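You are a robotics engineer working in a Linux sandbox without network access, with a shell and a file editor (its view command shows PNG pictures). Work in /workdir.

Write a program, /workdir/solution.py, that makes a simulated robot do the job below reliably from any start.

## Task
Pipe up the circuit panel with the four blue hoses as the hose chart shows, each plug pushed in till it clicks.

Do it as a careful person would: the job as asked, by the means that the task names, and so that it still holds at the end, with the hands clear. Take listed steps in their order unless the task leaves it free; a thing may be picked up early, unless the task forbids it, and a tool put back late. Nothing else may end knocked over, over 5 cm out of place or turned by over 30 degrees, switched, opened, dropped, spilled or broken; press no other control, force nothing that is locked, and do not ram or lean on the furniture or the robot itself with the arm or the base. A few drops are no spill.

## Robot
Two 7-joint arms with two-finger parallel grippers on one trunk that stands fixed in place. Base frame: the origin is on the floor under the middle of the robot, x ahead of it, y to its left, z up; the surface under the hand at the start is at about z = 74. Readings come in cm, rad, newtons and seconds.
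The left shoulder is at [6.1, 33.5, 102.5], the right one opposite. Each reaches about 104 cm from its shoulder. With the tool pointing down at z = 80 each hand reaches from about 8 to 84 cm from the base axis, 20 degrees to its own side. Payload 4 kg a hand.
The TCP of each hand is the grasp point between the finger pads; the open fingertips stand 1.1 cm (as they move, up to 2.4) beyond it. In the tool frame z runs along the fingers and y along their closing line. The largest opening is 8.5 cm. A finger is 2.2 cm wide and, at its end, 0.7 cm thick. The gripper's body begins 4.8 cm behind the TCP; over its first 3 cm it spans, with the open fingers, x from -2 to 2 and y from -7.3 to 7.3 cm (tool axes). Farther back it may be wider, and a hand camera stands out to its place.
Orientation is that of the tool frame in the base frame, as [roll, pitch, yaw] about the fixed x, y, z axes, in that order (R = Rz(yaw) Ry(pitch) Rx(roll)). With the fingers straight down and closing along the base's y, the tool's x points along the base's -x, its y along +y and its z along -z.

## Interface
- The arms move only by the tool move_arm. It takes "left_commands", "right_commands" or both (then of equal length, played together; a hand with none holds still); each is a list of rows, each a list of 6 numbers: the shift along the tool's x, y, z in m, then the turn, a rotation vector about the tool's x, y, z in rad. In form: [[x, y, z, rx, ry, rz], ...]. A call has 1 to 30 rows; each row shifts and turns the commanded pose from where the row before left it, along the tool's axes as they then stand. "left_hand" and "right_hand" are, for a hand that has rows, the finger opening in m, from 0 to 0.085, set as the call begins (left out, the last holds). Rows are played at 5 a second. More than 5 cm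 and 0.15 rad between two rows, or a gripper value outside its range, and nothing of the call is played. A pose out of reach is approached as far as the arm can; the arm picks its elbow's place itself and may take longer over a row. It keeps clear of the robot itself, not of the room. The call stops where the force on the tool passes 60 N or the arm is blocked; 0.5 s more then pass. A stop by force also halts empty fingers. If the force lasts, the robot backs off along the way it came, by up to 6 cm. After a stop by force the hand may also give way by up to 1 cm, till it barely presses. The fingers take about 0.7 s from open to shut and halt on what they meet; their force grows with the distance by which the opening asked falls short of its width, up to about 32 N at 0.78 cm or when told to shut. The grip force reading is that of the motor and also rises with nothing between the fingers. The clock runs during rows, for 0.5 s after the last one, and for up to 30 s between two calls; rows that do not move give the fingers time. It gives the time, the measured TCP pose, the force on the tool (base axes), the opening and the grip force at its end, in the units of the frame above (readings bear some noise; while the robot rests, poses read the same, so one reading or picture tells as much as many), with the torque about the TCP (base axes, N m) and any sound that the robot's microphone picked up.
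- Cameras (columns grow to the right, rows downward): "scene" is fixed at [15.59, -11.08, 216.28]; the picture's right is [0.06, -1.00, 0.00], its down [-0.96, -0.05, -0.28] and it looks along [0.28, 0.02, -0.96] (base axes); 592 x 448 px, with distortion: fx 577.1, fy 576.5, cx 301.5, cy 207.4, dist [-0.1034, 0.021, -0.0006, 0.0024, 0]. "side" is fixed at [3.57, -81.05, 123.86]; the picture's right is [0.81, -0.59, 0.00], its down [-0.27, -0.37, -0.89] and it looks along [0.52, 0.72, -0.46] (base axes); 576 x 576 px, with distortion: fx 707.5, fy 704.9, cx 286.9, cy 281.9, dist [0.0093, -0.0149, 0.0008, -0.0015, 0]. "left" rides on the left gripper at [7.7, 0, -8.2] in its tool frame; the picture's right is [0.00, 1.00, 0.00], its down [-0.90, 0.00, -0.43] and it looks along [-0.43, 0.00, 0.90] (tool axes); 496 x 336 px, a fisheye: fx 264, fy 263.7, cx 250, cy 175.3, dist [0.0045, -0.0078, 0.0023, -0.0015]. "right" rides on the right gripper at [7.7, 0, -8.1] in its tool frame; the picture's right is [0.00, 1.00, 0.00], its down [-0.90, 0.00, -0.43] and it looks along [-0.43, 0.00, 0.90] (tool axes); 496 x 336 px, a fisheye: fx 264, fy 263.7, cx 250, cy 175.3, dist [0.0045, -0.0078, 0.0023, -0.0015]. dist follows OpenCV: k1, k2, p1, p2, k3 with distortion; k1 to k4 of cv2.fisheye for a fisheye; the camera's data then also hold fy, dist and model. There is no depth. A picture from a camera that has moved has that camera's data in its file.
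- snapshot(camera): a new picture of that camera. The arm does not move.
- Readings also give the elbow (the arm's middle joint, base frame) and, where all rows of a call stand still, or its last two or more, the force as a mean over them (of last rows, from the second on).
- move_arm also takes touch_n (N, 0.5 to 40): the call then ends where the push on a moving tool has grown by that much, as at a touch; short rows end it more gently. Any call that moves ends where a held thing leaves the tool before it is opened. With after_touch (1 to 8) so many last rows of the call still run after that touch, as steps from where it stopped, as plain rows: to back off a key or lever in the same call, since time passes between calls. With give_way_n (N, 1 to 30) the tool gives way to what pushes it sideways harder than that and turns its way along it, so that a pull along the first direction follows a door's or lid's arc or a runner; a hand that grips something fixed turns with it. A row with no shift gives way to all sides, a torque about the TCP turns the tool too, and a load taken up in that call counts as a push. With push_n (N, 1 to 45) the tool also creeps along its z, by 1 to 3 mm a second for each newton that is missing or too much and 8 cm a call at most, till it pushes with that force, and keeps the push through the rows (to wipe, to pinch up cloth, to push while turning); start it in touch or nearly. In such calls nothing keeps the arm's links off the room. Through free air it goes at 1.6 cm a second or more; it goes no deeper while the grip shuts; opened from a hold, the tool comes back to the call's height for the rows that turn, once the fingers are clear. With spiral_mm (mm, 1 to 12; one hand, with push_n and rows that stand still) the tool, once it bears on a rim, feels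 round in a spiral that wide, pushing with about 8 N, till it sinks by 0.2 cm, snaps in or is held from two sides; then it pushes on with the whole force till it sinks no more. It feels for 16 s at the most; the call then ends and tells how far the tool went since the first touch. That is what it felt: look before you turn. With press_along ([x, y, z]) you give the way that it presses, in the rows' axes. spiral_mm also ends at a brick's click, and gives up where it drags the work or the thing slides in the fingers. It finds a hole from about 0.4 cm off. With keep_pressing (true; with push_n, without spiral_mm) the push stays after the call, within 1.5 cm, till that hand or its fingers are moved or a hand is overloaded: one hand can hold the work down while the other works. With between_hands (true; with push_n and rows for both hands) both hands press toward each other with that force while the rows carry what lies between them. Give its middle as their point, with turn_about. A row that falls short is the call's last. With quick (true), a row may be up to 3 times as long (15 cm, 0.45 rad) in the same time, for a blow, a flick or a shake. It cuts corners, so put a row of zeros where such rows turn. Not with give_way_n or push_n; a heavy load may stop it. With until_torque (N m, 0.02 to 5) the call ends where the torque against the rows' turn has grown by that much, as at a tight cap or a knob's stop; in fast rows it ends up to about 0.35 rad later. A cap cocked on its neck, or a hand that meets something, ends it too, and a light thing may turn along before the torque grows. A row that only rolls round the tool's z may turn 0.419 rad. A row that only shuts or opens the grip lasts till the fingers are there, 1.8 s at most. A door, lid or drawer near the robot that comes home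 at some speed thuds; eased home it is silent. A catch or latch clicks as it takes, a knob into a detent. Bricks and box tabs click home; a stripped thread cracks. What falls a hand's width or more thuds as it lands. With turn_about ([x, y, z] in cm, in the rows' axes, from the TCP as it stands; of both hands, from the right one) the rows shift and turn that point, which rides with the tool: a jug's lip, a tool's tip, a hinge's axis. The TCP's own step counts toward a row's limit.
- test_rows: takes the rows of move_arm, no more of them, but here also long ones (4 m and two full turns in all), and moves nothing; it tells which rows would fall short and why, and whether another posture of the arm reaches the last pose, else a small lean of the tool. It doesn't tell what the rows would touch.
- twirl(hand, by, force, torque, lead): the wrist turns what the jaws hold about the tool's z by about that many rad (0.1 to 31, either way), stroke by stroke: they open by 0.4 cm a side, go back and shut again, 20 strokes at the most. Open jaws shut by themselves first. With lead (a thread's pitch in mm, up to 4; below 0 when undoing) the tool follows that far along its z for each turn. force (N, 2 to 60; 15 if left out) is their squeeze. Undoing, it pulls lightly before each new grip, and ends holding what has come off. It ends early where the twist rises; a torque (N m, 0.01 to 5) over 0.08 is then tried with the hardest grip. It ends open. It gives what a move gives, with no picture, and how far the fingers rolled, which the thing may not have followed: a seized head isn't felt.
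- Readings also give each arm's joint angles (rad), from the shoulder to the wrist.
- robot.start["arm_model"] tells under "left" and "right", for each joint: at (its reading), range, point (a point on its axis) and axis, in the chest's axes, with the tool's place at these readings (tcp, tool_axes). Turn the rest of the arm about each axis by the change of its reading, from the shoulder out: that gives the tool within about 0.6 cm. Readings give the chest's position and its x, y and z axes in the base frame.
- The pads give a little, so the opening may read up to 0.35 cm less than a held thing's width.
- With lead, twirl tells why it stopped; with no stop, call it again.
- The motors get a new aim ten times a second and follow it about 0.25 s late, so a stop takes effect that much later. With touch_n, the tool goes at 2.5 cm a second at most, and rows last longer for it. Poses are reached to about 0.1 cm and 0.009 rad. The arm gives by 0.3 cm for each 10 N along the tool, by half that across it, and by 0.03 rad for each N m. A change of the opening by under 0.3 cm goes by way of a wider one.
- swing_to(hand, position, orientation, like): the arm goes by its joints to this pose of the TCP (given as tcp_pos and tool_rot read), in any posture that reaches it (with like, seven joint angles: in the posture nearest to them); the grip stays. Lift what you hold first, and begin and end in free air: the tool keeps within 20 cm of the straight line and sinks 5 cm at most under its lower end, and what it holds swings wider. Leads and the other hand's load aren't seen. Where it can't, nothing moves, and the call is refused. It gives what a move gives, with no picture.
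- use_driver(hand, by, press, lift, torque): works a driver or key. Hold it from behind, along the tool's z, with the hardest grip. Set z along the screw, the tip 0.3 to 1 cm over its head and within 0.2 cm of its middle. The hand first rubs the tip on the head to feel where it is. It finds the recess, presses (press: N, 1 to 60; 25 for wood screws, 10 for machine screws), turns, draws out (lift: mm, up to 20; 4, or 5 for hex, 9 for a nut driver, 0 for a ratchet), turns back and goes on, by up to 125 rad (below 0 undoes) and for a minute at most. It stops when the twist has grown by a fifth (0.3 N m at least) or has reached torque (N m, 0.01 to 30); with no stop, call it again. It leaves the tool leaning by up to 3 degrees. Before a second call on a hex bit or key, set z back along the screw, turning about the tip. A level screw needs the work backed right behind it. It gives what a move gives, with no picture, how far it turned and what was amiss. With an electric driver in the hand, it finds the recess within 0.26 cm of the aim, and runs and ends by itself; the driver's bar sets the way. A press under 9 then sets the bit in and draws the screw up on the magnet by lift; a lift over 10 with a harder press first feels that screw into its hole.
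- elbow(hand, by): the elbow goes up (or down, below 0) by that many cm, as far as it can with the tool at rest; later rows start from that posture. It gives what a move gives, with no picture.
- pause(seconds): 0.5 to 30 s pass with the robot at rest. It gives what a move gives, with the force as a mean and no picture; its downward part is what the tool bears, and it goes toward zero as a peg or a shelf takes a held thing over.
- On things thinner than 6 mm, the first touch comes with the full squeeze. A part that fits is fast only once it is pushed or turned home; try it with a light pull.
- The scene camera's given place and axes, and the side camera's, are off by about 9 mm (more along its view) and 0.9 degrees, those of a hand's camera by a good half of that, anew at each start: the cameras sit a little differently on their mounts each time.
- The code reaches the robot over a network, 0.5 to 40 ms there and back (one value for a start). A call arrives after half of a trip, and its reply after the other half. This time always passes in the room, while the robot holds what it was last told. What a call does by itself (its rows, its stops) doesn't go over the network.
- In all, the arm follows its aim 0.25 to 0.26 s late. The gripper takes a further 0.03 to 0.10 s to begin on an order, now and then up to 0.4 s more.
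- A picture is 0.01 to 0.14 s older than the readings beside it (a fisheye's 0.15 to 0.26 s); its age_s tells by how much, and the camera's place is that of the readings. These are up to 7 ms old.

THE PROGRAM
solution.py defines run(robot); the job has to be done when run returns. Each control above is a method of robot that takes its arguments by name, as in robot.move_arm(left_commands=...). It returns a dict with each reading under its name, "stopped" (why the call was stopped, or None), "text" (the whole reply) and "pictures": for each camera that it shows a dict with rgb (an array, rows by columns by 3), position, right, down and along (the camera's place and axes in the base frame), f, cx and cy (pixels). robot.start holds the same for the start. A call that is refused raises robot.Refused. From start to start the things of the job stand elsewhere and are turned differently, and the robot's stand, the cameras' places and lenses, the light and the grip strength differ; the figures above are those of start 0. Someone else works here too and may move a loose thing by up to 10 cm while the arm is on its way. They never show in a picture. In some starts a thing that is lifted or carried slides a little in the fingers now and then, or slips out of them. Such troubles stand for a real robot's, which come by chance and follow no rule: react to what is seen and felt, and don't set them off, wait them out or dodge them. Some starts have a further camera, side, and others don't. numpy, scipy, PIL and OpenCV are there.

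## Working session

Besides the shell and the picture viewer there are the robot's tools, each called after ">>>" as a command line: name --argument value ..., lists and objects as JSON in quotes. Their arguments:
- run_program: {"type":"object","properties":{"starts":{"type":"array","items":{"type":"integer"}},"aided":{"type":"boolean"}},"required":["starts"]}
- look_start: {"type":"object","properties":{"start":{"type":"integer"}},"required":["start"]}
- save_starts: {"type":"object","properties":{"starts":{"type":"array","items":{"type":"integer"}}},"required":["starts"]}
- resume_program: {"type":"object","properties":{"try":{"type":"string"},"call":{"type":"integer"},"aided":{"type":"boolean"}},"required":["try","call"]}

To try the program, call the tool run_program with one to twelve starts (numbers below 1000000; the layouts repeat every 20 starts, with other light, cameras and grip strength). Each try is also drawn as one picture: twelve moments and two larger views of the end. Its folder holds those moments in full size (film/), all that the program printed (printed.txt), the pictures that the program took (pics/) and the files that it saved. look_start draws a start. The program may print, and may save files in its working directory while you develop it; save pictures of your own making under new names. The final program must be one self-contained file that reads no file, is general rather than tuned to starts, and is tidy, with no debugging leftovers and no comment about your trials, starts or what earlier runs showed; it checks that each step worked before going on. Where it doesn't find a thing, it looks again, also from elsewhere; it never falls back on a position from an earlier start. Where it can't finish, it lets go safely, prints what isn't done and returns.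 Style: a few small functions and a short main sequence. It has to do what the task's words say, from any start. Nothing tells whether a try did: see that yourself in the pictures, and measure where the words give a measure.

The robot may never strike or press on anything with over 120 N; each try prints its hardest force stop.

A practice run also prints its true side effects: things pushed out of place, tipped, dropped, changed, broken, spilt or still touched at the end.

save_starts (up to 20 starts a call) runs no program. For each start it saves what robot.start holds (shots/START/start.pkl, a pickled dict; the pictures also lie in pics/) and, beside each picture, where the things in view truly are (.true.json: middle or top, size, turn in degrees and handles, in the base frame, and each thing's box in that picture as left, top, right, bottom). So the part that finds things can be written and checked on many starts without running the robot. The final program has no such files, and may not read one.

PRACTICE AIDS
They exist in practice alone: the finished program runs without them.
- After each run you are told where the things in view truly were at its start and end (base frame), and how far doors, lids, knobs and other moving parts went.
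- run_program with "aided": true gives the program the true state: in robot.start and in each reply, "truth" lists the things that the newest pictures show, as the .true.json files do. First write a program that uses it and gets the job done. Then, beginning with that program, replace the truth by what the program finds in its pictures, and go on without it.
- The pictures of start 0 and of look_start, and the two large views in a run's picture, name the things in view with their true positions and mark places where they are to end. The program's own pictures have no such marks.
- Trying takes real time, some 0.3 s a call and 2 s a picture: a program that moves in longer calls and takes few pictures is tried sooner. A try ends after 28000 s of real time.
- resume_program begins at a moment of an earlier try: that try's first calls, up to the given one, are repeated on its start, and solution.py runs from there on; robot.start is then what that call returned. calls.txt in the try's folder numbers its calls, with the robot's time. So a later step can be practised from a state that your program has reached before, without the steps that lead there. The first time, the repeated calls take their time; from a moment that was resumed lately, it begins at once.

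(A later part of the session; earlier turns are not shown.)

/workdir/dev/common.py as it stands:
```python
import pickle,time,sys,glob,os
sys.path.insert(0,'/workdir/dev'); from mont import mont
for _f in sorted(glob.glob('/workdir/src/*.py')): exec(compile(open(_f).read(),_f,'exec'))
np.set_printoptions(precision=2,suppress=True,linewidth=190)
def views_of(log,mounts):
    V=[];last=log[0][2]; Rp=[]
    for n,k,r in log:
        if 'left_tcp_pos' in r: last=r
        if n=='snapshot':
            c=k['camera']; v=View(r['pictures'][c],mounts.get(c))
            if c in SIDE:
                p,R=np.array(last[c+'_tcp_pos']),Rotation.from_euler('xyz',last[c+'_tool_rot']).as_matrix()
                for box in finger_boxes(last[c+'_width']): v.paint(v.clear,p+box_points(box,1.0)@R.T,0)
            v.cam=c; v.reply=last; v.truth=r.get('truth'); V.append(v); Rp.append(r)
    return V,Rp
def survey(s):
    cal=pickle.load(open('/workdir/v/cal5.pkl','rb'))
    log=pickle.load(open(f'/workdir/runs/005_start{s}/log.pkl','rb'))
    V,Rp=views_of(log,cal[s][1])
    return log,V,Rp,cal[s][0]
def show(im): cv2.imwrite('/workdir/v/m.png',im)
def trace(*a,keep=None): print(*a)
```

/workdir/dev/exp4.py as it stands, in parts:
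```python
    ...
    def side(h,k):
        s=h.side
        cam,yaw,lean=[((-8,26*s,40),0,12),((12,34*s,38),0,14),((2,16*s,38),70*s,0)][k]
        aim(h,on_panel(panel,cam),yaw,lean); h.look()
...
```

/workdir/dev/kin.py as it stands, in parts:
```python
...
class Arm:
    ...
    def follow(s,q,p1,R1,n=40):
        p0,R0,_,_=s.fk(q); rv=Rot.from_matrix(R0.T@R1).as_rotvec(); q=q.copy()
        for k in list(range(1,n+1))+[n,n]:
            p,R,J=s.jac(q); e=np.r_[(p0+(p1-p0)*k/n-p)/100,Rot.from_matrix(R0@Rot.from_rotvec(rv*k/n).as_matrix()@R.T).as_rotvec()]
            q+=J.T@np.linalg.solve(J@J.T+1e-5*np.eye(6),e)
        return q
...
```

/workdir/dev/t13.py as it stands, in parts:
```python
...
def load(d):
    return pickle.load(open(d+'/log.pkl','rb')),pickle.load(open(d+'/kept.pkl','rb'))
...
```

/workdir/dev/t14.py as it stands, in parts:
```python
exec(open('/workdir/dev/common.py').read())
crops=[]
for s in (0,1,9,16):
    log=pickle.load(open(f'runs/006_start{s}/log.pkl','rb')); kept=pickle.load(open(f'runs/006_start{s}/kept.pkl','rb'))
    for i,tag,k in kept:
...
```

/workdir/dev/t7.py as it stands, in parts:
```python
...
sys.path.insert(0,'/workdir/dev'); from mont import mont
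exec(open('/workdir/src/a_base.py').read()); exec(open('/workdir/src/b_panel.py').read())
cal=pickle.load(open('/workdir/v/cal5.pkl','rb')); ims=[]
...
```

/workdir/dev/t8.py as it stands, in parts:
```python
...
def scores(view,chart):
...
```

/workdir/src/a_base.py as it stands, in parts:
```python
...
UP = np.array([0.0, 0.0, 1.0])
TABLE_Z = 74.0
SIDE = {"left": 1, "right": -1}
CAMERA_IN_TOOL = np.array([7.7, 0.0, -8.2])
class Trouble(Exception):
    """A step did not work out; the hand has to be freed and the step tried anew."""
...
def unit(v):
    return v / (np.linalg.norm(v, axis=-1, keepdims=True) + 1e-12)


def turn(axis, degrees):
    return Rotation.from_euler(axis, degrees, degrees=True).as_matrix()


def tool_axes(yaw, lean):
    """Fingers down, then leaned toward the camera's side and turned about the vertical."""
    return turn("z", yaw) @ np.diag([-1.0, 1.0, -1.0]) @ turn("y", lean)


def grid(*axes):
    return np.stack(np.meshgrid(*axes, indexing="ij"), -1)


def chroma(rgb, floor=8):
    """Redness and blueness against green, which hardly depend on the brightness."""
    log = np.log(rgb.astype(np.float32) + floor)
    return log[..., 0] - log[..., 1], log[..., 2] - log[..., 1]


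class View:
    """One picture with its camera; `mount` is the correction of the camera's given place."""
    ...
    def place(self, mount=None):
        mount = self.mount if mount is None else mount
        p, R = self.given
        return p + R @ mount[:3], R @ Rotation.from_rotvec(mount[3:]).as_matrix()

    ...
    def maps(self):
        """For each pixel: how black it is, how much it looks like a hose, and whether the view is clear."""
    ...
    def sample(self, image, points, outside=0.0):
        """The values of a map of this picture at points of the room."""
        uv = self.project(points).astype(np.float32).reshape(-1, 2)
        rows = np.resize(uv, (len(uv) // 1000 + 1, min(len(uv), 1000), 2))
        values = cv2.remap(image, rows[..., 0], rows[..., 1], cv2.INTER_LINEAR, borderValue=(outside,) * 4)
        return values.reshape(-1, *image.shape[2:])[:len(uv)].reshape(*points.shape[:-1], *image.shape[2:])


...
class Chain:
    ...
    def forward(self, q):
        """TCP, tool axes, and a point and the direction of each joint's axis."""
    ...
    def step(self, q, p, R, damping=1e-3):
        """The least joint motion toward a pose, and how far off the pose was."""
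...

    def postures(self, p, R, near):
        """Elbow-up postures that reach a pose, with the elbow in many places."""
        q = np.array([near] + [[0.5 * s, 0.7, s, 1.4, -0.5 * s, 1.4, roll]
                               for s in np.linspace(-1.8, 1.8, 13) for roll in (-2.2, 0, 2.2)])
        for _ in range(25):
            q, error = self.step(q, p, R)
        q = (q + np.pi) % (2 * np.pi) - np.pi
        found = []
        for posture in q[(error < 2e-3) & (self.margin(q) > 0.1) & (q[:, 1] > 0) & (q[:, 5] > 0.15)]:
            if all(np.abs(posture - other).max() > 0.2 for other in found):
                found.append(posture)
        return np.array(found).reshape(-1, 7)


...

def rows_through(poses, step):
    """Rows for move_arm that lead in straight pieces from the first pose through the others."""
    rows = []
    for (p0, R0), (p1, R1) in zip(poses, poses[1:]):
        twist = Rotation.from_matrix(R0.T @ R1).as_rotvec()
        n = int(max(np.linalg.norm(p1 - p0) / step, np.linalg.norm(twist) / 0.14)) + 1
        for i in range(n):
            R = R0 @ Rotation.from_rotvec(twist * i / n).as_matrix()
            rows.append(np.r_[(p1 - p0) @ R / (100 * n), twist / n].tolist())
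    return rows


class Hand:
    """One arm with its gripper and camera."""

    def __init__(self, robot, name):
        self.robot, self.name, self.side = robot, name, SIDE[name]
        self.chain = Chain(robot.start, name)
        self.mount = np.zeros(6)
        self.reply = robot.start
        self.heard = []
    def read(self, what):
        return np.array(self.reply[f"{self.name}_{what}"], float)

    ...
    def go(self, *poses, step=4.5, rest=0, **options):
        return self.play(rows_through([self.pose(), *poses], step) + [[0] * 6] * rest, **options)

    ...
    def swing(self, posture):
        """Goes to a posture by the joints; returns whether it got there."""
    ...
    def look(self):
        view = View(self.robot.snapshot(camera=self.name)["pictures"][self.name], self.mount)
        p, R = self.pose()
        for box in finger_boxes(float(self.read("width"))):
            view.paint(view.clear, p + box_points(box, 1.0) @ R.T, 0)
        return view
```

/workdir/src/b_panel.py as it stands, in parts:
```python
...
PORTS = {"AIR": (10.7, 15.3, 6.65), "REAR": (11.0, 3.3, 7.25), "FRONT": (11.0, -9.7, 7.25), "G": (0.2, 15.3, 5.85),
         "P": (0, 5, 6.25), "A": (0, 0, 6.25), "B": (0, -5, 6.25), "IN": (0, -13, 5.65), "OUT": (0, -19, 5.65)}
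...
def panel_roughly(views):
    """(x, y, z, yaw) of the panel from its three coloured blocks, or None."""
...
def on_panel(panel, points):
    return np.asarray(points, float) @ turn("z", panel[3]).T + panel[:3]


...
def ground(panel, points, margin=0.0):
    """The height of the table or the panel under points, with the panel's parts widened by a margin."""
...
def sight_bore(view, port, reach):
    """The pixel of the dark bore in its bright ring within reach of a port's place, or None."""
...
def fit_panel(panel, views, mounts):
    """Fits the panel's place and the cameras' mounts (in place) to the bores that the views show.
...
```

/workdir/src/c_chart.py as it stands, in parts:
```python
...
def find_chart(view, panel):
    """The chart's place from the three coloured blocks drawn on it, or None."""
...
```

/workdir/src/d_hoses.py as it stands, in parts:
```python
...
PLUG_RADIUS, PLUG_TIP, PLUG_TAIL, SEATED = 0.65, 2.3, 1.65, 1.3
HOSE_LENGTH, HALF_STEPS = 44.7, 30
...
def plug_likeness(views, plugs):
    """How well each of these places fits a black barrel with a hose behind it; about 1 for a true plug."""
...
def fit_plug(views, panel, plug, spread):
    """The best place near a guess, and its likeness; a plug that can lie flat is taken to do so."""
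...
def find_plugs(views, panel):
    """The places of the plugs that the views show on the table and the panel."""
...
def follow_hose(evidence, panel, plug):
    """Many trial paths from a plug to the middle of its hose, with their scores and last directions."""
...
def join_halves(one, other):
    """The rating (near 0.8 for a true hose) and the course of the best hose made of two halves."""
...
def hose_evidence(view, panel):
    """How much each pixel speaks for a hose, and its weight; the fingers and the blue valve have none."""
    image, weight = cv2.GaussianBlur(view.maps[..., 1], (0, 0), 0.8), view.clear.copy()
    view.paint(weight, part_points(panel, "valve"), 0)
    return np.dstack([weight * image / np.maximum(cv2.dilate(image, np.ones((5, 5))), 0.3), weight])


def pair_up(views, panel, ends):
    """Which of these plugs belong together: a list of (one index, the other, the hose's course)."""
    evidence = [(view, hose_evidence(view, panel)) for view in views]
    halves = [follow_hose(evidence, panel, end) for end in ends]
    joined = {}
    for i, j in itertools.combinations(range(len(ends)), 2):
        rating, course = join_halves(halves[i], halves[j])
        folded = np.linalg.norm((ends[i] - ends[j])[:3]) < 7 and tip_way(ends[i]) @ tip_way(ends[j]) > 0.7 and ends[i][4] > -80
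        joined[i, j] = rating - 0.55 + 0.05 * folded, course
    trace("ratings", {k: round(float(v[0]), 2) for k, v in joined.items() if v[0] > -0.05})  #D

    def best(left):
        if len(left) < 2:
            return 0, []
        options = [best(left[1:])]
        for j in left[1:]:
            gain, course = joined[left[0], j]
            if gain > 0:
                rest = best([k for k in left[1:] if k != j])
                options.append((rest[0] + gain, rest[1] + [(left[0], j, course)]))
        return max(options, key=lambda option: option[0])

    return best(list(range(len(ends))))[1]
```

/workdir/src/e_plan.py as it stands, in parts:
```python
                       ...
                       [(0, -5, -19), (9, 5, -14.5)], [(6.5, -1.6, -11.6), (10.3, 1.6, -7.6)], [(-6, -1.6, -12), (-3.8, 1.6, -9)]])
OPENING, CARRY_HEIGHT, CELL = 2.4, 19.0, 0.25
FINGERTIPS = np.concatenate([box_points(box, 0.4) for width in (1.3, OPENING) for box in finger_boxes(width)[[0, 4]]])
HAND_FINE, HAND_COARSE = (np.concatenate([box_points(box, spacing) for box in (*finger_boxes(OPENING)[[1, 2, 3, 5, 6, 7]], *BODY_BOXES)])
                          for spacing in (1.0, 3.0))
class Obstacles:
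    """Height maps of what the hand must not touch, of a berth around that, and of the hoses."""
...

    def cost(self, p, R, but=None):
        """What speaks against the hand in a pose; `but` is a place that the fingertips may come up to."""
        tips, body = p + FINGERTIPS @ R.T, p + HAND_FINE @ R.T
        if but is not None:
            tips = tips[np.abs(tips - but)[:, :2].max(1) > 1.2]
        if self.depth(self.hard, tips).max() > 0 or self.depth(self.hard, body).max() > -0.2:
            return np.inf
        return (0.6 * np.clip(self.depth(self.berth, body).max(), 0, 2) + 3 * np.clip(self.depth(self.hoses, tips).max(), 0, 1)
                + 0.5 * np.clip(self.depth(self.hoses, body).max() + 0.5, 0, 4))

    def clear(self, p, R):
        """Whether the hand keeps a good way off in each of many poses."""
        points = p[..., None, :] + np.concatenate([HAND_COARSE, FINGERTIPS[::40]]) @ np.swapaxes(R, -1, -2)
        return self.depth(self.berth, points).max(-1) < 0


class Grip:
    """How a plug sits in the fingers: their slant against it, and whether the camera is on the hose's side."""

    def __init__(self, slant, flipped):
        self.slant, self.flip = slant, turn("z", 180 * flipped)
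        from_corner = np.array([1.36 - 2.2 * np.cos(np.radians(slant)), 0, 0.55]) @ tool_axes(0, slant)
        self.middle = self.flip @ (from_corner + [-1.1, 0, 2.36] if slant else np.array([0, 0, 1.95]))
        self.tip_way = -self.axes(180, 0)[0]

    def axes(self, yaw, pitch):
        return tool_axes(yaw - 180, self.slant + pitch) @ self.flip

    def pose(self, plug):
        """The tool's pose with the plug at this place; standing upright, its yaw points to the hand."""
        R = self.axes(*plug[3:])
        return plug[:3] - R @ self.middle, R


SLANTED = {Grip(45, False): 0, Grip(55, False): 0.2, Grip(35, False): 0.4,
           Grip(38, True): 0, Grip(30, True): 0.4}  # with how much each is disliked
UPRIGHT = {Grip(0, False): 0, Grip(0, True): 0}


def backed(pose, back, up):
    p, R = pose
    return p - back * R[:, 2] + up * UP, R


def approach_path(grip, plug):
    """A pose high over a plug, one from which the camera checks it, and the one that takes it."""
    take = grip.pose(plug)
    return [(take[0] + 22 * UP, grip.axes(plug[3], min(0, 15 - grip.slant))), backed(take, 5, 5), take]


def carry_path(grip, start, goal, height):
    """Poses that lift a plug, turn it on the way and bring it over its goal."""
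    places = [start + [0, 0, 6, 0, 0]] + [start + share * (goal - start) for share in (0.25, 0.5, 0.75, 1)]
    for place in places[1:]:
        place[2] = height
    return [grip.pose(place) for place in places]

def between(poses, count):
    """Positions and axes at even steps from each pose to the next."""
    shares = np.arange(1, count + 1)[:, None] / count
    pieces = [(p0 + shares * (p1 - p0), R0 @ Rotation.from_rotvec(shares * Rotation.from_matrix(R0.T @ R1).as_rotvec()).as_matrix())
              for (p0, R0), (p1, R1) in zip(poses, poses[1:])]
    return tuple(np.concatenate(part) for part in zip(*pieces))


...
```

View /workdir/v/m.png

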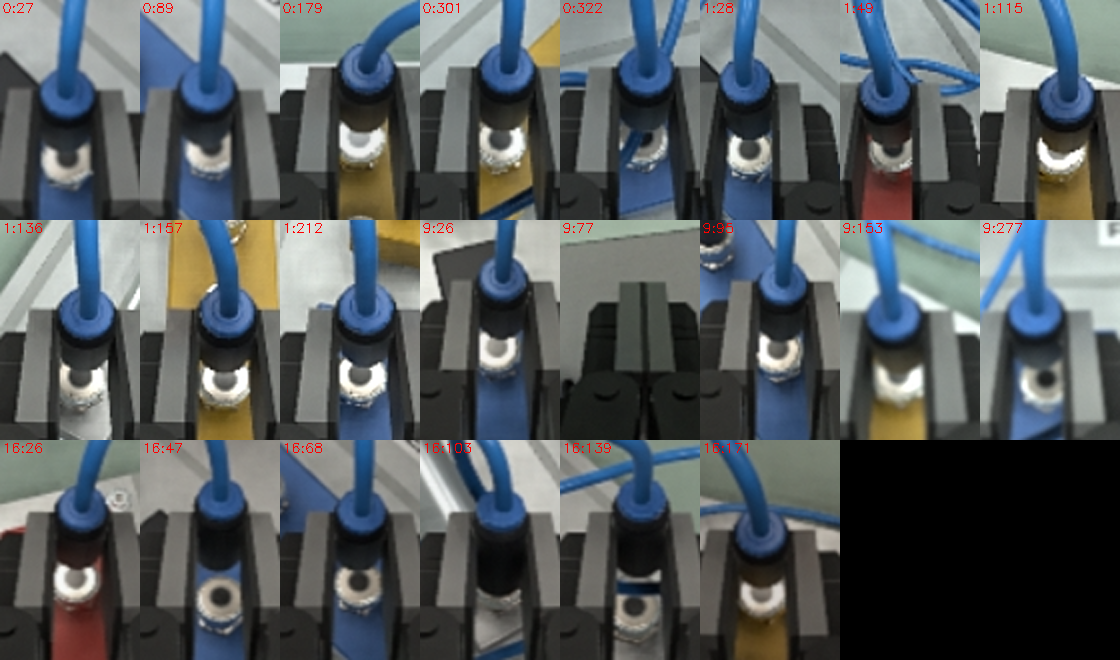

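```bash
cd /workdir && cat > dev/t15.py <<'EOF'
exec(open('/workdir/dev/common.py').read())
import pickle
data=[]
for s in (0,1,9,16):
    log=pickle.load(open(f'runs/006_start{s}/log.pkl','rb')); kept=pickle.load(open(f'runs/006_start{s}/kept.pkl','rb'))
    mounts=[k for i,t,k in kept if t=='survey'][-1]['mounts']
    for i,tag,k in kept:
        if tag!='carried' or abs(k['tip_way'][2])<0.1 or k['tip_way'][0]>0: continue
        c=log[i][1]['camera']; r=log[i-1][2]
        p=np.array(r[c+'_tcp_pos']); R=Rotation.from_euler('xyz',r[c+'_tool_rot']).as_matrix()
        T=[t for t in log[i][2]['truth'] if 'plug' in t['name']]; t=min(T,key=lambda t:np.linalg.norm(np.array(t['centre'])-p))
        data.append(dict(name=f'{s}:{i}',pic=log[i][2]['pictures'][c],mount=mounts[c],p=p,R=R,t=t,k=k,w=r[c+'_width']))
pickle.dump(data,open('v/inhand.pkl','wb'))
rows=[]
for d in data:
    v=View(d['pic'],d['mount']); p,R=d['p'],d['R']; u=d['k']['tip_way']; g=Grip(38 if u[2]>0.55 else 30,True); n=np.cross(u,[0,1,0])
    ticks=np.arange(-2.5,2.5,0.02)
    pts=p+(g.middle+ticks[:,None,None]*n+np.linspace(-0.9,0.9,45)[:,None]*[0,1,0])@R.T
    im=v.sample(v.rgb.astype(np.float32),pts); b=v.sample(v.maps,pts)
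    red,blue=chroma(im,25)
    rows.append(np.vstack([np.hstack([im[...,::-1],np.repeat(b[...,:1]*255,3,2),np.repeat(np.clip(blue-red,0,1)[...,None]*255,3,2)]).astype(np.uint8),np.zeros((4,135,3),np.uint8)]))
    loc=(np.array(d['t']['centre'])-p)@R-g.middle-0.5*u
    print(d['name'],'a %.2f n %.2f'%(loc@u,loc@n),'tilt',d['t']['tilt'],'cam',(v.place()[0]-p)@R-g.middle if len(rows)<2 else '')
while len(rows)%8: rows.append(rows[0]*0)
show(np.vstack([np.hstack(rows[i:i+8]) for i in range(0,len(rows),8)]))
EOF
python dev/t15.py
```

```text
0:27 a -0.07 n 0.12 tilt 2 cam [ 6.91 -0.07 -9.71]
0:89 a -0.12 n -0.02 tilt 1 cam 
0:179 a -0.01 n 0.01 tilt 1 cam 
0:301 a 0.02 n 0.01 tilt 1 cam 
0:322 a 0.03 n 0.03 tilt 1 cam 
1:28 a -0.13 n -0.01 tilt 1 cam 
1:49 a -0.03 n 0.21 tilt 1 cam 
1:115 a 0.08 n 0.08 tilt 2 cam 
1:136 a 0.04 n -0.05 tilt 1 cam 
1:157 a -0.14 n 0.06 tilt 1 cam 
1:212 a -0.02 n -0.03 tilt 2 cam 
9:26 a -0.09 n 0.06 tilt 1 cam 
9:77 a 5.20 n -12.74 tilt 86 cam 
9:95 a 0.08 n 0.04 tilt 1 cam 
9:153 a 0.13 n 0.05 tilt 2 cam 
9:277 a 0.10 n -0.03 tilt 0 cam 
16:26 a -0.09 n -0.02 tilt 1 cam 
16:47 a 0.14 n -0.28 tilt 0 cam 
16:68 a 0.14 n -0.04 tilt 1 cam 
16:103 a -0.27 n 0.58 tilt 16 cam 
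16:139 a -0.40 n 0.00 tilt 2 cam 
16:171 a -0.09 n 0.05 tilt 0 cam 
```

View /workdir/v/m.png

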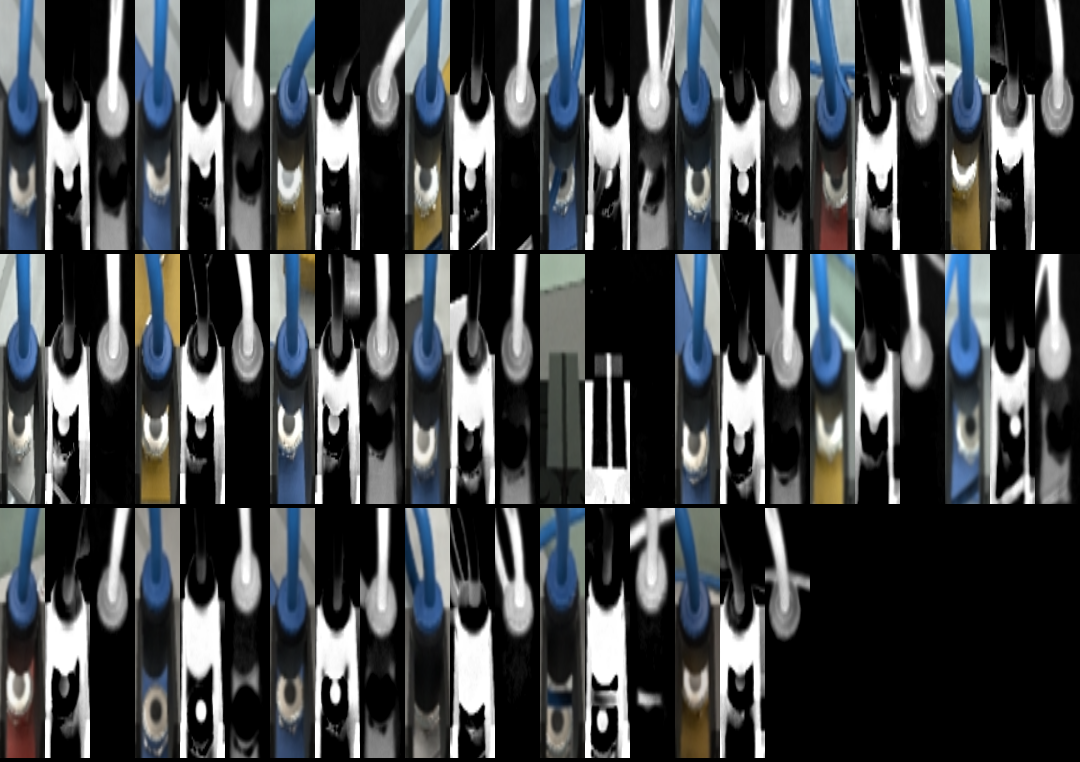

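```bash
cd /workdir && cp -r src src_v1 && python - <<'EOF'
import re
s=open('src/a_base.py').read()
old=s[s.index('def rows_through'):s.index('class Hand:')]
new='''def between(poses, step, angle):
    """Positions and axes at even steps (cm, rad) from the first pose through the others."""
    pieces = [tuple(part[None] for part in poses[0])]
    for (p0, R0), (p1, R1) in zip(poses, poses[1:]):
        twist = Rotation.from_matrix(R0.T @ R1).as_rotvec()
        count = int(max(np.linalg.norm(p1 - p0) / step, np.linalg.norm(twist) / angle)) + 1
        shares = np.arange(1, count + 1)[:, None] / count
        pieces.append((p0 + shares * (p1 - p0), R0 @ Rotation.from_rotvec(shares * twist).as_matrix()))
    return tuple(np.concatenate(part) for part in zip(*pieces))


def rows_through(poses, step):
    """Rows for move_arm that lead from the first pose through the others."""
    p, R = between(poses, step, 0.14)
    shifts = (np.diff(p, axis=0)[:, None] @ R[:-1])[:, 0] / 100
    return np.c_[shifts, Rotation.from_matrix(R[:-1].transpose(0, 2, 1) @ R[1:]).as_rotvec()].tolist()


'''
s=s.replace(old,new)
s=s.replace('''    def postures(self, p, R, near):''','''    def strain(self, q):
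        """What speaks against postures: joints near their stops, an elbow that is low or by the trunk."""
        elbow, margin = self.forward(q)[2][:, 3], self.margin(q)
        strain = (5 * np.maximum(0.3 - margin, 0) + 0.08 * np.maximum(110 - elbow[:, 2], 0)
                  + 0.06 * np.maximum(18 - np.hypot(elbow[:, 0] + 3, elbow[:, 1]), 0))
        return np.where((margin > 0.08) & (elbow[:, 2] > 97), strain, np.inf)

    def postures(self, p, R, near):''')
open('src/a_base.py','w').write(s)

s=open('src/d_hoses.py').read()
old=s[s.index('def pair_up'):]
new='''def trace_hoses(views, panel, plugs, anchors, finished):
    """Follows the hoses from loose plugs; `anchors` are seated plugs with a loose other end, `finished` pairs of seated ones.

    Returns for each loose plug its hose's course and the index of its anchor or None, and the courses of the finished."""
    evidence = [(view, hose_evidence(view, panel)) for view in views]
    halves = [follow_hose(evidence, panel, end) for end in plugs + anchors]
    gains, joined = {}, {}
    for i, j in itertools.combinations(range(len(halves)), 2):
        if i < len(plugs):
            rating, joined[i, j] = join_halves(halves[i], halves[j])
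            gains[i, j] = rating - (0.55 if j < len(plugs) else 0.35)
    trace("ratings", {k: round(float(v), 2) for k, v in gains.items() if v > -0.05})  #D
    hoses = [(paths[scores.argmax()], None) for paths, scores, _ in halves[:len(plugs)]]
    for i, j in best_matching(gains, list(range(len(halves))))[1]:
        hoses[i] = joined[i, j], None if j < len(plugs) else j - len(plugs)
        if j < len(plugs):
            hoses[j] = joined[i, j][::-1], None
    return hoses, [join_halves(*(follow_hose(evidence, panel, end) for end in ends))[1] for ends in finished]


def best_matching(gains, ends):
    """The total gain and the pairs of the best way to pair ends off."""
    if len(ends) < 2:
        return 0, []
    options = [best_matching(gains, ends[1:])]
    for other in ends[1:]:
        if gains.get((ends[0], other), 0) > 0:
            gain, pairs = best_matching(gains, [end for end in ends[1:] if end != other])
            options.append((gain + gains[ends[0], other], pairs + [(ends[0], other)]))
    return max(options, key=lambda option: option[0])
'''
s=s.replace(old,new)
open('src/d_hoses.py','w').write(s)

s=open('src/e_plan.py').read()
head=s[:s.index('class Grip:')]
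head=head.replace('OPENING, CARRY_HEIGHT, CELL = 2.4, 19.0, 0.25','OPENING, CELL = 2.4, 0.25\nCARRY_Z, HANGING_Z = TABLE_Z + 19, TABLE_Z + 47')
head=head.replace('''    def cost(self, p, R, but=None):
        """What speaks against the hand in a pose; `but` is a place that the fingertips may come up to."""
        tips, body = p + FINGERTIPS @ R.T, p + HAND_FINE @ R.T
        if but is not None:
            tips = tips[np.abs(tips - but)[:, :2].max(1) > 1.2]
''','''    def cost(self, grip, plug):
        """What speaks against the hand holding a plug at this place; the fingertips may come up to a port under it."""
        p, R = grip.pose(plug)
        tips, body = p + FINGERTIPS @ R.T, p + HAND_FINE @ R.T
        if plug[4] == -90:
            tips = tips[np.abs(tips - plug[:3])[:, :2].max(1) > 1.2]
''')
new='''class Grip:
    """How a plug sits in the fingers: their slant against it, and whether the camera is on the hose's side."""

    def __init__(self, slant, flipped=True):
        self.slant, self.flip = slant, turn("z", 180 * flipped)
        from_corner = np.array([1.36 - 2.2 * np.cos(np.radians(slant)), 0, 0.55]) @ tool_axes(0, slant)
        self.middle = self.flip @ (from_corner + [-1.1, 0, 2.36] if slant else np.array([0, 0, 1.95]))
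        self.tip_way = -self.axes(180, 0)[0]

    def axes(self, yaw, pitch):
        return tool_axes(yaw - 180, self.slant + pitch) @ self.flip

    def pose(self, plug):
        """The tool's pose with the plug at this place; standing upright, its yaw points to the hand."""
        R = self.axes(*plug[3:])
        return plug[:3] - R @ self.middle, R


SLANTED = {Grip(38): 0, Grip(30): 0.4}  # with how much each is disliked
UPRIGHT = [Grip(0, True), Grip(0, False)]

# A move begins in `posture`, takes `plug` unless it is held already, and follows `path` to over `goal`, if there is one.
Move = collections.namedtuple("Move", "cost grip plug path goal posture", defaults=[None] * 5)


def heading(degrees):
    return np.array([np.cos(np.radians(degrees)), np.sin(np.radians(degrees))])


def backed(pose, back, up):
    p, R = pose
    return p - back * R[:, 2] + up * UP, R


def approach_path(grip, plug):
    """A pose high over a plug, one from which the camera checks it, and the one that takes it."""
    take = grip.pose(plug)
    return [(take[0] + 22 * UP, grip.axes(plug[3], min(0, 15 - grip.slant))), backed(take, 5, 5), take]


def leaving_path(pose, back):
    return [backed(pose, back, 1), backed(pose, 1.5 * back, 12), backed(pose, 1.5 * back, 18)]


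def carry_path(grip, start, goal):
    """Poses that lift a plug, turn it on the way and bring it over its goal."""
    change = goal - start
    change[3] = (change[3] + 180) % 360 - 180
    places = start + np.array([[0.25], [0.5], [0.75], [1]]) * change
    places[:, 2] = CARRY_Z
    return [grip.pose(place) for place in (start + [0, 0, 6, 0, 0], *places)]


def lifting_path(grip, plug, over):
    """Poses that lift a plug until its hose hangs free over a place."""
    return [grip.pose(plug + [0, 0, 6, 0, 0]), grip.pose(np.r_[over[:2], HANGING_Z, plug[3], -grip.slant])]


def laying_path(grip, spot, goal):
    """Poses that set the lower end of a hanging hose down on a spot and lay the hose from there to over a goal."""
    top = np.r_[spot[:2] + 5 * heading(goal[3]), HANGING_Z, goal[3], -grip.slant]
    return [grip.pose(top), grip.pose(np.r_[goal[:2], CARRY_Z - 3, goal[3:]])]


def path_costs(hand, poses):
    """The postures in which a path can be begun, and for each how hard the arm finds it to follow."""
    now = hand.read("joint angles")
    q = postures = hand.chain.postures(*poses[0], now)
    costs = np.zeros(len(q))
    for p, R in zip(*between(poses, 6, 0.25)) if len(q) else []:
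        for _ in range(2):
            q, error = hand.chain.step(q, p, R)
        costs = np.maximum(costs, np.where(error < 0.05, hand.chain.strain(q), np.inf))
    return postures, costs + 0.08 * np.abs(postures - now).max(1)


def cheapest(hand, obstacles, moves):
    """The move that is best once the arm's own trouble with it is counted; its cost is infinite if none can be made."""
    best = Move(np.inf)
    for move in sorted(moves, key=lambda move: move.cost)[:40]:
        if move.cost + 0.15 >= best.cost:
            break
        before = [] if move.plug is None else approach_path(move.grip, move.plug)
        after = [] if move.goal is None else [move.grip.pose(move.goal), *leaving_path(move.grip.pose(move.goal), 6)]
        if obstacles.clear(*between(before[:2] + move.path, 4, 0.25)).all():
            postures, costs = path_costs(hand, before + move.path + after)
            if len(costs) and move.cost + costs.min() < best.cost:
                best = move._replace(cost=move.cost + costs.min(), posture=postures[costs.argmin()])
    return best


def seat(panel, port, yaw=0):
    """The place of a plug that is home in a port."""
    return np.r_[on_panel(panel, PORTS[port]) + SEATED * UP, yaw, -90]


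def seats_and_costs(obstacles, grip, panel, port, toward):
    """A port's seat turned every way; the hand should lean away from the place toward which the hose is to lie."""
    for yaw in range(0, 360, 15):
        goal = seat(panel, port, yaw)
        yield goal, obstacles.cost(grip, goal) + 1 + heading(yaw) @ unit((toward - goal)[:2])


def plan_second_plug(hand, obstacles, panel, plug, port):
    """The move that takes a plug to a port while the other end of its hose is seated."""
    return cheapest(hand, obstacles, [
        Move(dislike + take_cost + cost, grip, plug, carry_path(grip, plug, goal), goal)
        for grip, dislike in SLANTED.items() if (take_cost := obstacles.cost(grip, plug)) < np.inf
        for goal, cost in seats_and_costs(obstacles, grip, panel, port, plug)])


def free_spots(obstacles, panel, anchor, away):
    """Places on the table, each with a cost, where a plug is easy to take with its hose leading to an anchor."""
    grip, spots = next(iter(SLANTED)), []
    for yaw, reach in grid(np.arange(0, 360, 8), [24, 27, 30]).reshape(-1, 2):
        spot = np.r_[anchor[:2] + reach * heading(yaw), panel[2] + PLUG_RADIUS, yaw, 0]
        x, y, _ = (spot[:3] - panel[:3]) @ turn("z", panel[3])
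        if -15 < x < 12 and abs(y) < 48:
            nearby = spot + [(0, 0, 0, 0, 0), (3, 0, 0, 0, 0), (-3, 0, 0, 0, 0), (0, 3, 0, 0, 0), (0, -3, 0, 0, 0), (0, 0, 0, 15, 0), (0, 0, 0, -15, 0)]
            costs = np.array([obstacles.cost(grip, place) for place in nearby])
            spots.append((costs[0] + costs.clip(0, 5).mean() + 0.1 * abs(reach - 27) - heading(yaw) @ away + 1, spot))
    return sorted((spot for spot in spots if spot[0] < np.inf), key=lambda spot: spot[0])


def handles(panel, plug, course):
    """Places to pick a loose end up by, on the plug and along its hose, each with its distance from the plug."""
    yield plug, 0
    for k in range(2, 26, 2):
        x, y, z = unit(course[k - 1] - course[k + 1])
        if abs(z) < 0.7:
            height = max(course[k, 2] - 0.6, ground(panel, course[k], 1.0) + 0.55)
            yield np.r_[course[k, :2], height, np.degrees(np.arctan2(y, x)), 0], PLUG_TAIL + k * HOSE_LENGTH / 2 / HALF_STEPS
'''
open('src/e_plan.py','w').write(head+new)
EOF
cat > src/f_act.py <<'EOF'


# ---------------------------------------------------------------- looking

def swing_to_any(hand, poses):
    """Swings to the handiest of these poses; False if none is in reach."""
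    now = hand.read("joint angles")
    postures = np.concatenate([hand.chain.postures(p, R, now) for p, R in poses])
    cost = np.abs(postures - now).max(1) + 0.5 * np.abs(postures[:, 2]) + 8 * np.maximum(0.35 - hand.chain.margin(postures), 0)
    return any(hand.swing(posture) for posture in postures[np.argsort(cost)[:3]])


def park(hand):
    swing_to_any(hand, [(np.array([34, 52 * hand.side, 108]), tool_axes(35 * hand.side + yaw, 0)) for yaw in (0, 90, 180, 270)])


def look_from(hand, panel, eye, target, yaws=(0, 180)):
    """A picture of a target from as near to a place as the arm gets (both in panel axes, y toward the hand's side)."""
    eye, target = on_panel(panel, np.array([eye, target]) * [1, hand.side, 1])
    for share in (0, 0.15, 0.3, 0.5, 0.8):
        place = eye + share * (np.array([42, 25 * hand.side, 110]) - eye)
        aim = Rotation.align_vectors(target - place, -UP)[0].as_matrix()
        if swing_to_any(hand, [(place - R @ CAMERA_IN_TOOL, R) for R in (aim @ tool_axes(yaw * hand.side, 13) for yaw in yaws)]):
            return hand.look()
    raise Trouble(f"the {hand.name} arm finds no place to look from")


LooseEnd = collections.namedtuple("LooseEnd", "plug course port")  # port: where its hose's other plug is seated, or None
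Sight = collections.namedtuple("Sight", "views ends loops")


class Job:
    """What is known of the panel, the chart and the work done."""

    def __init__(self, robot):
        self.robot, self.hands = robot, [Hand(robot, name) for name in SIDE]
        self.panel = self.chart = self.pairs = None
        self.seated, self.panel_views = set(), []

    def make_room_for(self, hand):
        for other in self.hands:
            if other is not hand and other.pose()[0][1] * other.side < 45:
                park(other)

    def find_panel(self):
        views = [View(self.robot.start["pictures"][name]) for name in ("scene", *SIDE)]
        for hand in (*self.hands, None):
            self.panel = panel_roughly(views)
            if self.panel is not None or hand is None:
                break
            park(hand)
            views = [View(self.robot.snapshot(camera="scene")["pictures"]["scene"]), hand.look()]
        if self.panel is None:
            raise Trouble("the panel is not to be seen")

    def measure_panel(self, hand):
        """Looks at the ports from all round; that gives their places and how the hand's camera sits."""
        self.make_room_for(hand)
        for height in (27, 22, 32):
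            hand.mount[:] = 0
            self.panel_views += [look_from(hand, self.panel, (x, y, height), (5, 0, 5), [yaw])
                                 for x, y, yaw in ((3, 0, 0), (5, -10, 60), (-8, 3, 120), (10, 6, 180))]
            hands = [other for other in self.hands if other is hand or other.mount.any()]
            self.panel, bores = fit_panel(self.panel, self.panel_views, [other.mount for other in hands])
            trace("panel", self.panel, bores, hand.mount)  #D
            if bores.min() >= 14:
                return
        raise Trouble("the ports are not seen well enough")

    def read_chart(self, hand):
        for eye in ((-2, 5, 32), (4, -8, 30), (4, 18, 30), None):
            if eye is None:
                park(hand)
                view = View(self.robot.snapshot(camera="scene")["pictures"]["scene"])
            else:
                view = look_from(hand, self.panel, eye, (32, 0, 14))
            self.chart = find_chart(view, self.panel)
            self.pairs = None if self.chart is None else read_chart(view, self.chart)
            trace("chart", self.chart, self.pairs)  #D
            if self.pairs:
                return
        raise Trouble("the chart cannot be read")

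    def survey(self, hand, y):
        """Looks from three places at the table around y (panel axes) and makes out the loose ends and the finished loops."""
        if hand.read("width") < 8:
            hand.rest(width=8.5)
        along = np.array([0, y * hand.side, 0])
        views = [look_from(hand, self.panel, along + eye, along + (2, 0, 0)) for eye in ((0, -14, 40), (-12, 6, 40), (9, 12, 36))]
        self.seated -= {port for port in self.seated
                        if any(sight_bore(view, on_panel(self.panel, PORTS[port]), 0.2) is not None for view in views)}
        seats = {port: seat(self.panel, port) for port in self.seated}
        plugs = [plug for plug in find_plugs(views, self.panel)
                 if all(np.linalg.norm((plug - home)[:3] * [1, 1, 0.5]) > 1.6 for home in seats.values())]
        anchors = [port for pair in self.pairs for port in pair if self.seated & set(pair) == {port}]
        hoses, loops = trace_hoses(views, self.panel, plugs, [seats[port] for port in anchors],
                                   [[seats[port] for port in pair] for pair in self.pairs if self.seated >= set(pair)])
        ends = [LooseEnd(plug, course, None if k is None else anchors[k]) for plug, (course, k) in zip(plugs, hoses)]
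        trace("survey", hand.name, len(self.seated), *[f"{np.round(end.plug - [*self.panel[:3], 0, 0], 1).tolist()}{end.port or ''}" for end in ends], keep=dict(ends=[tuple(e) for e in ends], loops=loops, panel=self.panel, chart=self.chart, seated=set(self.seated), mounts={h.name: h.mount.copy() for h in self.hands}))  #D
        return Sight(views, ends, loops)

    def obstacles(self, sight, end, also=()):
        """What is in the way of handling a loose end."""
        others = [other for other in sight.ends if other is not end]
        plugs = [other.plug for other in others] + [seat(self.panel, port) for port in self.seated] + list(also)
        courses = [other.course for other in others if not np.array_equal(other.course[-1], end.course[0])]
        return Obstacles(self.panel, self.chart, plugs, courses + sight.loops)


# ---------------------------------------------------------------- handling a plug

def holds_plug(hand):
    return 1.0 < hand.read("width") < 1.5


def go_over(hand, move):
    if not hand.swing(move.posture):
        raise Trouble("the arm does not get there")


def close_on(hand, pose):
    hand.go(backed(pose, 0, 1.8), step=2.5, rest=1)
    hand.go(pose, step=0.45, touch_n=8)
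    trace("down", hand.pose()[0] - pose[0], bool(hand.reply["stopped"]), hand.read("ft_force"))  #D
    if hand.pose()[0][2] > pose[0][2] + 0.35:
        raise Trouble("something lies under the fingers")
    hand.rest(width=0)


def take_plug(hand, panel, move, views):
    """Looks at the plug from close by and grips it."""
    go_over(hand, move)
    hand.go(approach_path(move.grip, move.plug)[1], width=OPENING, rest=1)
    view = hand.look()
    plug, _ = fit_plug([view, *views], panel, move.plug, 0.15)
    likeness = plug_likeness([view], plug[None])[0]
    trace("check", plug - move.plug, likeness, keep=dict(plug=plug))  #D
    if likeness < 0.5:
        raise Trouble("the plug is no longer where it was")
    close_on(hand, move.grip.pose(plug))
    if not holds_plug(hand):
        raise Trouble("the fingers did not close on the plug alone")


def carry(hand, path):
    if hand.go(*path, step=3, rest=1) or not holds_plug(hand):
        raise Trouble("the plug was lost or caught on the way")


def held_plug(view, pose, grip):
    """Where the held plug's middle is and which way it points, in tool axes, from the rims of its collar and its body."""
    trials = grid(np.arange(-1, 1, 0.025), np.radians(np.arange(-12, 30))).reshape(-1, 2, 1, 1)
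    across = np.array([0.0, 1.0, 0.0])
    normal = np.cross(grip.tip_way, across)
    middle, tilt = grip.middle + trials[:, 0] * normal, trials[:, 1]
    way, out = np.cos(tilt) * grip.tip_way + np.sin(tilt) * normal, np.cos(tilt) * normal - np.sin(tilt) * grip.tip_way
    angles = np.radians([-40, -30, -15, 15, 30, 40])[:, None]
    arc = np.cos(angles) * out + np.sin(angles) * across
    red, blue = chroma(view.rgb, 25)
    collar, black = np.clip((blue - red) / 0.6, 0, 1), View(view.picture).maps[..., 0]

    def mean(image, along, radius, gap=0.0):
        return view.sample(image, pose[0] + (middle + along * way + radius * arc + gap * out) @ pose[1].T).mean(1)

    score = (mean(collar, -1.45, 0.55, -0.1) - mean(collar, -1.45, 0.55, 0.1) + mean(black, 1.3, PLUG_RADIUS, -0.1)
             - mean(black, 1.3, PLUG_RADIUS, 0.1) + mean(black, 0, PLUG_RADIUS)) / 3
    weights = np.maximum(score - score.max() + 0.04, 0)
    trace("held", np.average(trials[:, :, 0, 0], 0, weights) * [1, 57.3], score.max())  #D
    if score.max() < 0.5:
        raise Trouble("the plug sits askew in the fingers")
    return np.average(middle[:, 0], 0, weights), unit(np.average(way[:, 0], 0, weights))


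def wipe_port(hand, pose):
    """Strokes outward with the plug's tip just over a port, to push aside a hose that lies on it."""
    p, R = backed(pose, 0, 1.2)
    hand.go((p, R), step=0.5, touch_n=3)
    for yaw in (0, 180, 90, 270):
        hand.go((p + np.r_[1.8 * heading(yaw), 0], R), (p, R), step=0.5, touch_n=4)


def plug_in(hand, grip, goal):
    """Sets the held plug straight over its port, feels for the bore and pushes until it clicks."""
    for attempt in range(3):
        carry(hand, [backed(grip.pose(goal), 0, 3.7)])
        middle, way = held_plug(hand.look(), hand.pose(), grip)
        trace("hover", hand.read("width"), hand.read("joint angles"), keep=dict(middle=middle, tip_way=way))  #D
        if way @ grip.tip_way < np.cos(np.radians(14)):
            raise Trouble("the plug sits askew in the fingers")
        R = grip.axes(*goal[3:]) @ Rotation.align_vectors(grip.tip_way, way)[0].as_matrix()
        pose = goal[:3] - R @ middle, R
        hand.heard.clear()
        hand.go(backed(pose, 0, 3), backed(pose, 0, 1.6), step=0.7, rest=1)
        if attempt:
            wipe_port(hand, pose)
        began = hand.reply["time_s"]  #D
        hand.rest(2, push_n=20, spiral_mm=6, press_along=way.tolist())
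        trace("pushed", hand.pose()[0] - pose[0], hand.heard, round(hand.reply["time_s"] - began, 1), hand.read("ft_force"))  #D
        if any("snap" in sound for sound in hand.heard):
            return
        hand.go(backed(hand.pose(), 0, 2), step=0.7)
    raise Trouble("the plug does not click")


def let_go(hand, back):
    hand.rest(width=OPENING)
    hand.go(*leaving_path(hand.pose(), back), step=2.5)


def put_down(hand, pose):
    hand.go(backed(pose, 0, 1.5), step=3, rest=1)
    hand.go(pose, step=0.45, touch_n=5)
    let_go(hand, 0)
EOF
cat > src/g_main.py <<'EOF'


# ---------------------------------------------------------------- the steps of the job

def lies_flat(end):
    return end.plug[4] == 0


def way_from_work(job, pair):
    """The direction in which a pair's hose is to lie: away from the ports that come later."""
    later = [seat(job.panel, port) for other in job.pairs if other != pair for port in other if port not in job.seated]
    return unit(sum(seat(job.panel, port)[:2] / 2 for port in pair) - np.mean(later, 0)[:2]) if later else np.zeros(2)


def best_spots(job, hand, obstacles, first, second, away):
    """The few best places, with their costs, for a loose end that is to go to `second` while its hose is seated in `first`."""
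    spots = free_spots(obstacles, job.panel, seat(job.panel, first), away)[:6:2]
    return [(cost + min(plan_second_plug(hand, obstacles, job.panel, spot, second).cost, 8), spot) for cost, spot in spots]


def plan_lifting(job, hand, sight, end):
    """The move that takes a plug and lifts its whole hose off the table."""
    other = [other.plug for other in sight.ends if np.array_equal(other.course[0], end.course[-1])]
    obstacles = job.obstacles(sight, end)
    return cheapest(hand, obstacles, [
        Move(dislike + obstacles.cost(grip, end.plug) + share, grip, end.plug,
             lifting_path(grip, end.plug, (1 - share) * end.course.mean(0)[:2] + share * np.array([36, 33 * hand.side])))
        for grip, dislike in SLANTED.items() for share in (0, 0.4, 0.8) if lies_flat(end)])


def plan_laying(job, hand, sight, end, grip, pair):
    """The move that lays a hanging hose from a free spot to one port of a pair; also that port and the spot."""
    rest = sight._replace(ends=[other for other in sight.ends if not np.array_equal(other.course[-1], end.course[0])])
    obstacles, options = job.obstacles(rest, end), []
    for first, second in (pair, pair[::-1]):
        later = job.obstacles(rest, end, [seat(job.panel, first)])
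        for cost, spot in sorted(best_spots(job, hand, later, first, second, way_from_work(job, pair)), key=lambda spot: spot[0])[:1]:
            move = cheapest(hand, obstacles, [Move(cost + more, grip, None, laying_path(grip, spot, goal), goal)
                                              for goal, more in seats_and_costs(obstacles, grip, job.panel, first, spot)])
            trace("laying", first, spot - [*job.panel[:3], 0, 0], cost, move.cost, None if move.goal is None else move.goal[3])  #D
            options.append((move, first, spot))
    return min(options, key=lambda option: option[0].cost, default=(Move(np.inf), None, None))


def plug_first_end(job, hand, sight, pair, ends):
    """Plugs one end of a free hose in and lays its other end ready; returns where that is, or None if no end is easy to take."""
    lift, end = min(((plan_lifting(job, hand, sight, end), end) for end in ends), key=lambda option: option[0].cost)
    trace("lift", lift.cost, end.plug - [*job.panel[:3], 0, 0], lift.grip and lift.grip.slant)  #D
    if lift.cost > 3:
        return None
    lay, port, spot = plan_laying(job, hand, sight, end, lift.grip, pair)
    if lay.cost == np.inf:
        raise Trouble("the hand does not get at the ports")
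    take_plug(hand, job.panel, lift, sight.views)
    carry(hand, lift.path)
    go_over(hand, lay)
    hand.rest(3)
    carry(hand, lay.path[1:])
    plug_in(hand, lay.grip, lay.goal)
    job.seated.add(port)
    let_go(hand, 6)
    return spot


def plug_second_end(job, hand, sight, port, end):
    """Plugs the loose end of a hose in; returns False if it is not easy to take."""
    obstacles = job.obstacles(sight, end)
    if not lies_flat(end) or min(obstacles.cost(grip, end.plug) for grip in SLANTED) > 2.5:
        return False
    move = plan_second_plug(hand, obstacles, job.panel, end.plug, port)
    trace("second", port, move.cost, *([] if move.goal is None else [move.goal[3], move.grip.slant]))  #D
    if move.cost == np.inf:
        return False
    take_plug(hand, job.panel, move, sight.views)
    carry(hand, move.path)
    plug_in(hand, move.grip, move.goal)
    job.seated.add(port)
    let_go(hand, 6)
    return True


def lay_out(job, hand, sight, pair, ends):
    """Picks an awkward end up by its plug or its hose and lays it where it is easy to take; returns that spot."""
    options = []
    for end in ends:
        obstacles = job.obstacles(sight, end)
        if end.port:
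            spots = best_spots(job, hand, obstacles, end.port, pair[pair[0] == end.port], way_from_work(job, pair))
        else:
            spots = free_spots(obstacles, job.panel, end.course[len(end.course) // 2], unit(np.array([-1, hand.side])))[:6:2]
        moves, with_plug = [], job.obstacles(sight, end, [end.plug])
        for (handle, distance), grip in itertools.product(handles(job.panel, end.plug, end.course), UPRIGHT):
            take_cost = (with_plug if distance else obstacles).cost(grip, handle) + 0.15 * distance + 0.5 * bool(distance)
            for cost, spot in spots if take_cost < np.inf else []:
                goal = spot - np.r_[min(distance, 8) * heading(spot[3]), 0, 0, 0]
                path = carry_path(grip, handle, spot) + [backed(grip.pose(spot), 0, 4 + min(distance, 8))]
                moves.append(Move(take_cost + cost + obstacles.cost(grip, goal), grip, handle, path, goal))
        options.append(cheapest(hand, obstacles, moves))
    move = min(options, key=lambda move: move.cost)
    if move.cost == np.inf:
        raise Trouble("the hose cannot be taken where it lies")
    trace("lay out", move.cost, move.plug - [*job.panel[:3], 0, 0], move.goal - [*job.panel[:3], 0, 0])  #D
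    go_over(hand, move)
    hand.go(approach_path(move.grip, move.plug)[1], width=OPENING)
    close_on(hand, move.grip.pose(move.plug))
    trace("width", hand.read("width"))  #D
    hand.go(*move.path, step=3)
    put_down(hand, move.grip.pose(move.goal))
    return move.goal


def free_hand(job, hand, sight):
    """Stands a plug that the hand still holds on a free part of the table, lets go and rises."""
    p, R = hand.pose()
    if holds_plug(hand) and p[2] > job.panel[2] + 5:
        grip, obstacles = next(iter(SLANTED)), job.obstacles(sight, LooseEnd(None, np.zeros((1, 3)), None))
        yaw = np.degrees(np.arctan2(R[0, 1], -R[1, 1]))
        places = [np.r_[on_panel(job.panel, (x, y, 2.5)), yaw, -89] for x in (-12, -9) for y in range(-36, 37, 3)]
        place = min(places, key=lambda place: obstacles.cost(grip, place) + 0.1 * np.linalg.norm(place[:2] - p[:2]))
        hand.go((np.r_[p[:2], max(p[2], CARRY_Z)], R), grip.pose(np.r_[place[:2], CARRY_Z, place[3:]]), step=3)
        put_down(hand, grip.pose(place))
    elif p[2] < job.panel[2] + 22:
        let_go(hand, 0)


def connect(job, hand, pair):
    """Joins a pair of ports with one hose, looking afresh before each step."""
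    y = 22 * hand.side
    for _ in range(10):
        if job.seated >= set(pair):
            return
        job.make_room_for(hand)
        sight, spot = job.survey(hand, y), None
        try:
            if job.seated & set(pair):
                ends = [end for end in sight.ends if end.port in pair]
                done = ends and plug_second_end(job, hand, sight, pair[pair[0] == ends[0].port], ends[0])
            else:
                ends = [end for end in sight.ends if end.port is None and (end.plug[1] - job.panel[1]) * hand.side > -5]
                ends = sorted(ends, key=lambda end: end.course[:, 1].mean() * hand.side)[:2]
                done = ends and (spot := plug_first_end(job, hand, sight, pair, ends)) is not None
            if not ends:
                y = 22 * hand.side if y != 22 * hand.side else 0
                raise Trouble("no plug is in sight")
            if not done:
                spot = lay_out(job, hand, sight, pair, ends)
            if spot is not None:
                y = 0.7 * (spot[1] - job.panel[1])
        except Trouble as trouble:
            trace("TROUBLE", trouble)  #D
            free_hand(job, hand, sight)


def run(robot):
    job = Job(robot)
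    job.find_panel()
    for hand in job.hands[::-1]:
        job.measure_panel(hand)
    job.read_chart(job.hands[0])
    job.pairs.sort(key=lambda pair: -sum(PORTS[port][1] for port in pair))
    for hand, pair in zip(np.repeat(job.hands, 2), job.pairs):
        connect(job, hand, pair)
    job.survey(job.hands[1], 0)  #D
    for hand in job.hands:
        park(hand)
    print("seated", len(job.seated), sorted(set(PORTS) - job.seated - {"G"}))
EOF
cat > dev/t16.py <<'EOF'
exec(open('/workdir/dev/common.py').read())
for d in pickle.load(open('v/inhand.pkl','rb')):
    v=View(d['pic'],d['mount']); p,R=d['p'],d['R']; u=d['k']['tip_way']; g=Grip(38 if u[2]>0.55 else 30,True); n=np.cross(u,[0,1,0])
    loc=(np.array(d['t']['centre'])-p)@R-g.middle-0.5*u
    print(d['name'],'a %.2f n %.2f'%(loc@u,loc@n),'tilt',d['t']['tilt'],end=' ')
    try: held_plug(v,(p,R),g)
    except Trouble as t: print(t)
EOF
python dev/t16.py
```

```text
0:27 a -0.07 n 0.12 tilt 2 held [ 0.05 -1.99] 0.81948066
0:89 a -0.12 n -0.02 tilt 1 held [-0.09 -2.42] 0.79056334
0:179 a -0.01 n 0.01 tilt 1 held [-0.05 -1.19] 0.92564964
0:301 a 0.02 n 0.01 tilt 1 held [-0.07 -2.22] 0.8606293
0:322 a 0.03 n 0.03 tilt 1 held [-0.03 -2.68] 0.739062
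1:28 a -0.13 n -0.01 tilt 1 held [-0.06 -1.01] 0.801771
1:49 a -0.03 n 0.21 tilt 1 held [ 0.12 -3.01] 0.79964495
1:115 a 0.08 n 0.08 tilt 2 held [-0.03 -2.06] 0.8958445
1:136 a 0.04 n -0.05 tilt 1 held [-0.14 -2.03] 0.8561434
1:157 a -0.14 n 0.06 tilt 1 held [-0.13 -0.85] 0.9040322
1:212 a -0.02 n -0.03 tilt 2 held [-0.22 -1.95] 0.83970255
9:26 a -0.09 n 0.06 tilt 1 held [ 0.01 -0.74] 0.9007321
9:77 a 5.20 n -12.74 tilt 86 held [-0.92 -9.15] 0.18265629
the plug sits askew in the fingers
9:95 a 0.08 n 0.04 tilt 1 held [ 0.1  -1.54] 0.888118
9:153 a 0.13 n 0.05 tilt 2 held [-0.05 -3.16] 0.6922855
9:277 a 0.10 n -0.03 tilt 0 held [-0.21 -2.83] 0.73656255
16:26 a -0.09 n -0.02 tilt 1 held [-0.16 -1.22] 0.912159
16:47 a 0.14 n -0.28 tilt 0 held [-0.27 -3.34] 0.80177116
16:68 a 0.14 n -0.04 tilt 1 held [-0.04 -1.71] 0.8194318
16:103 a -0.27 n 0.58 tilt 16 held [ 0.4  14.19] 0.94795257
16:139 a -0.40 n 0.00 tilt 2 held [-0.17  0.12] 0.8660362
16:171 a -0.09 n 0.05 tilt 0 held [-0.09 -1.51] 0.8383195
```

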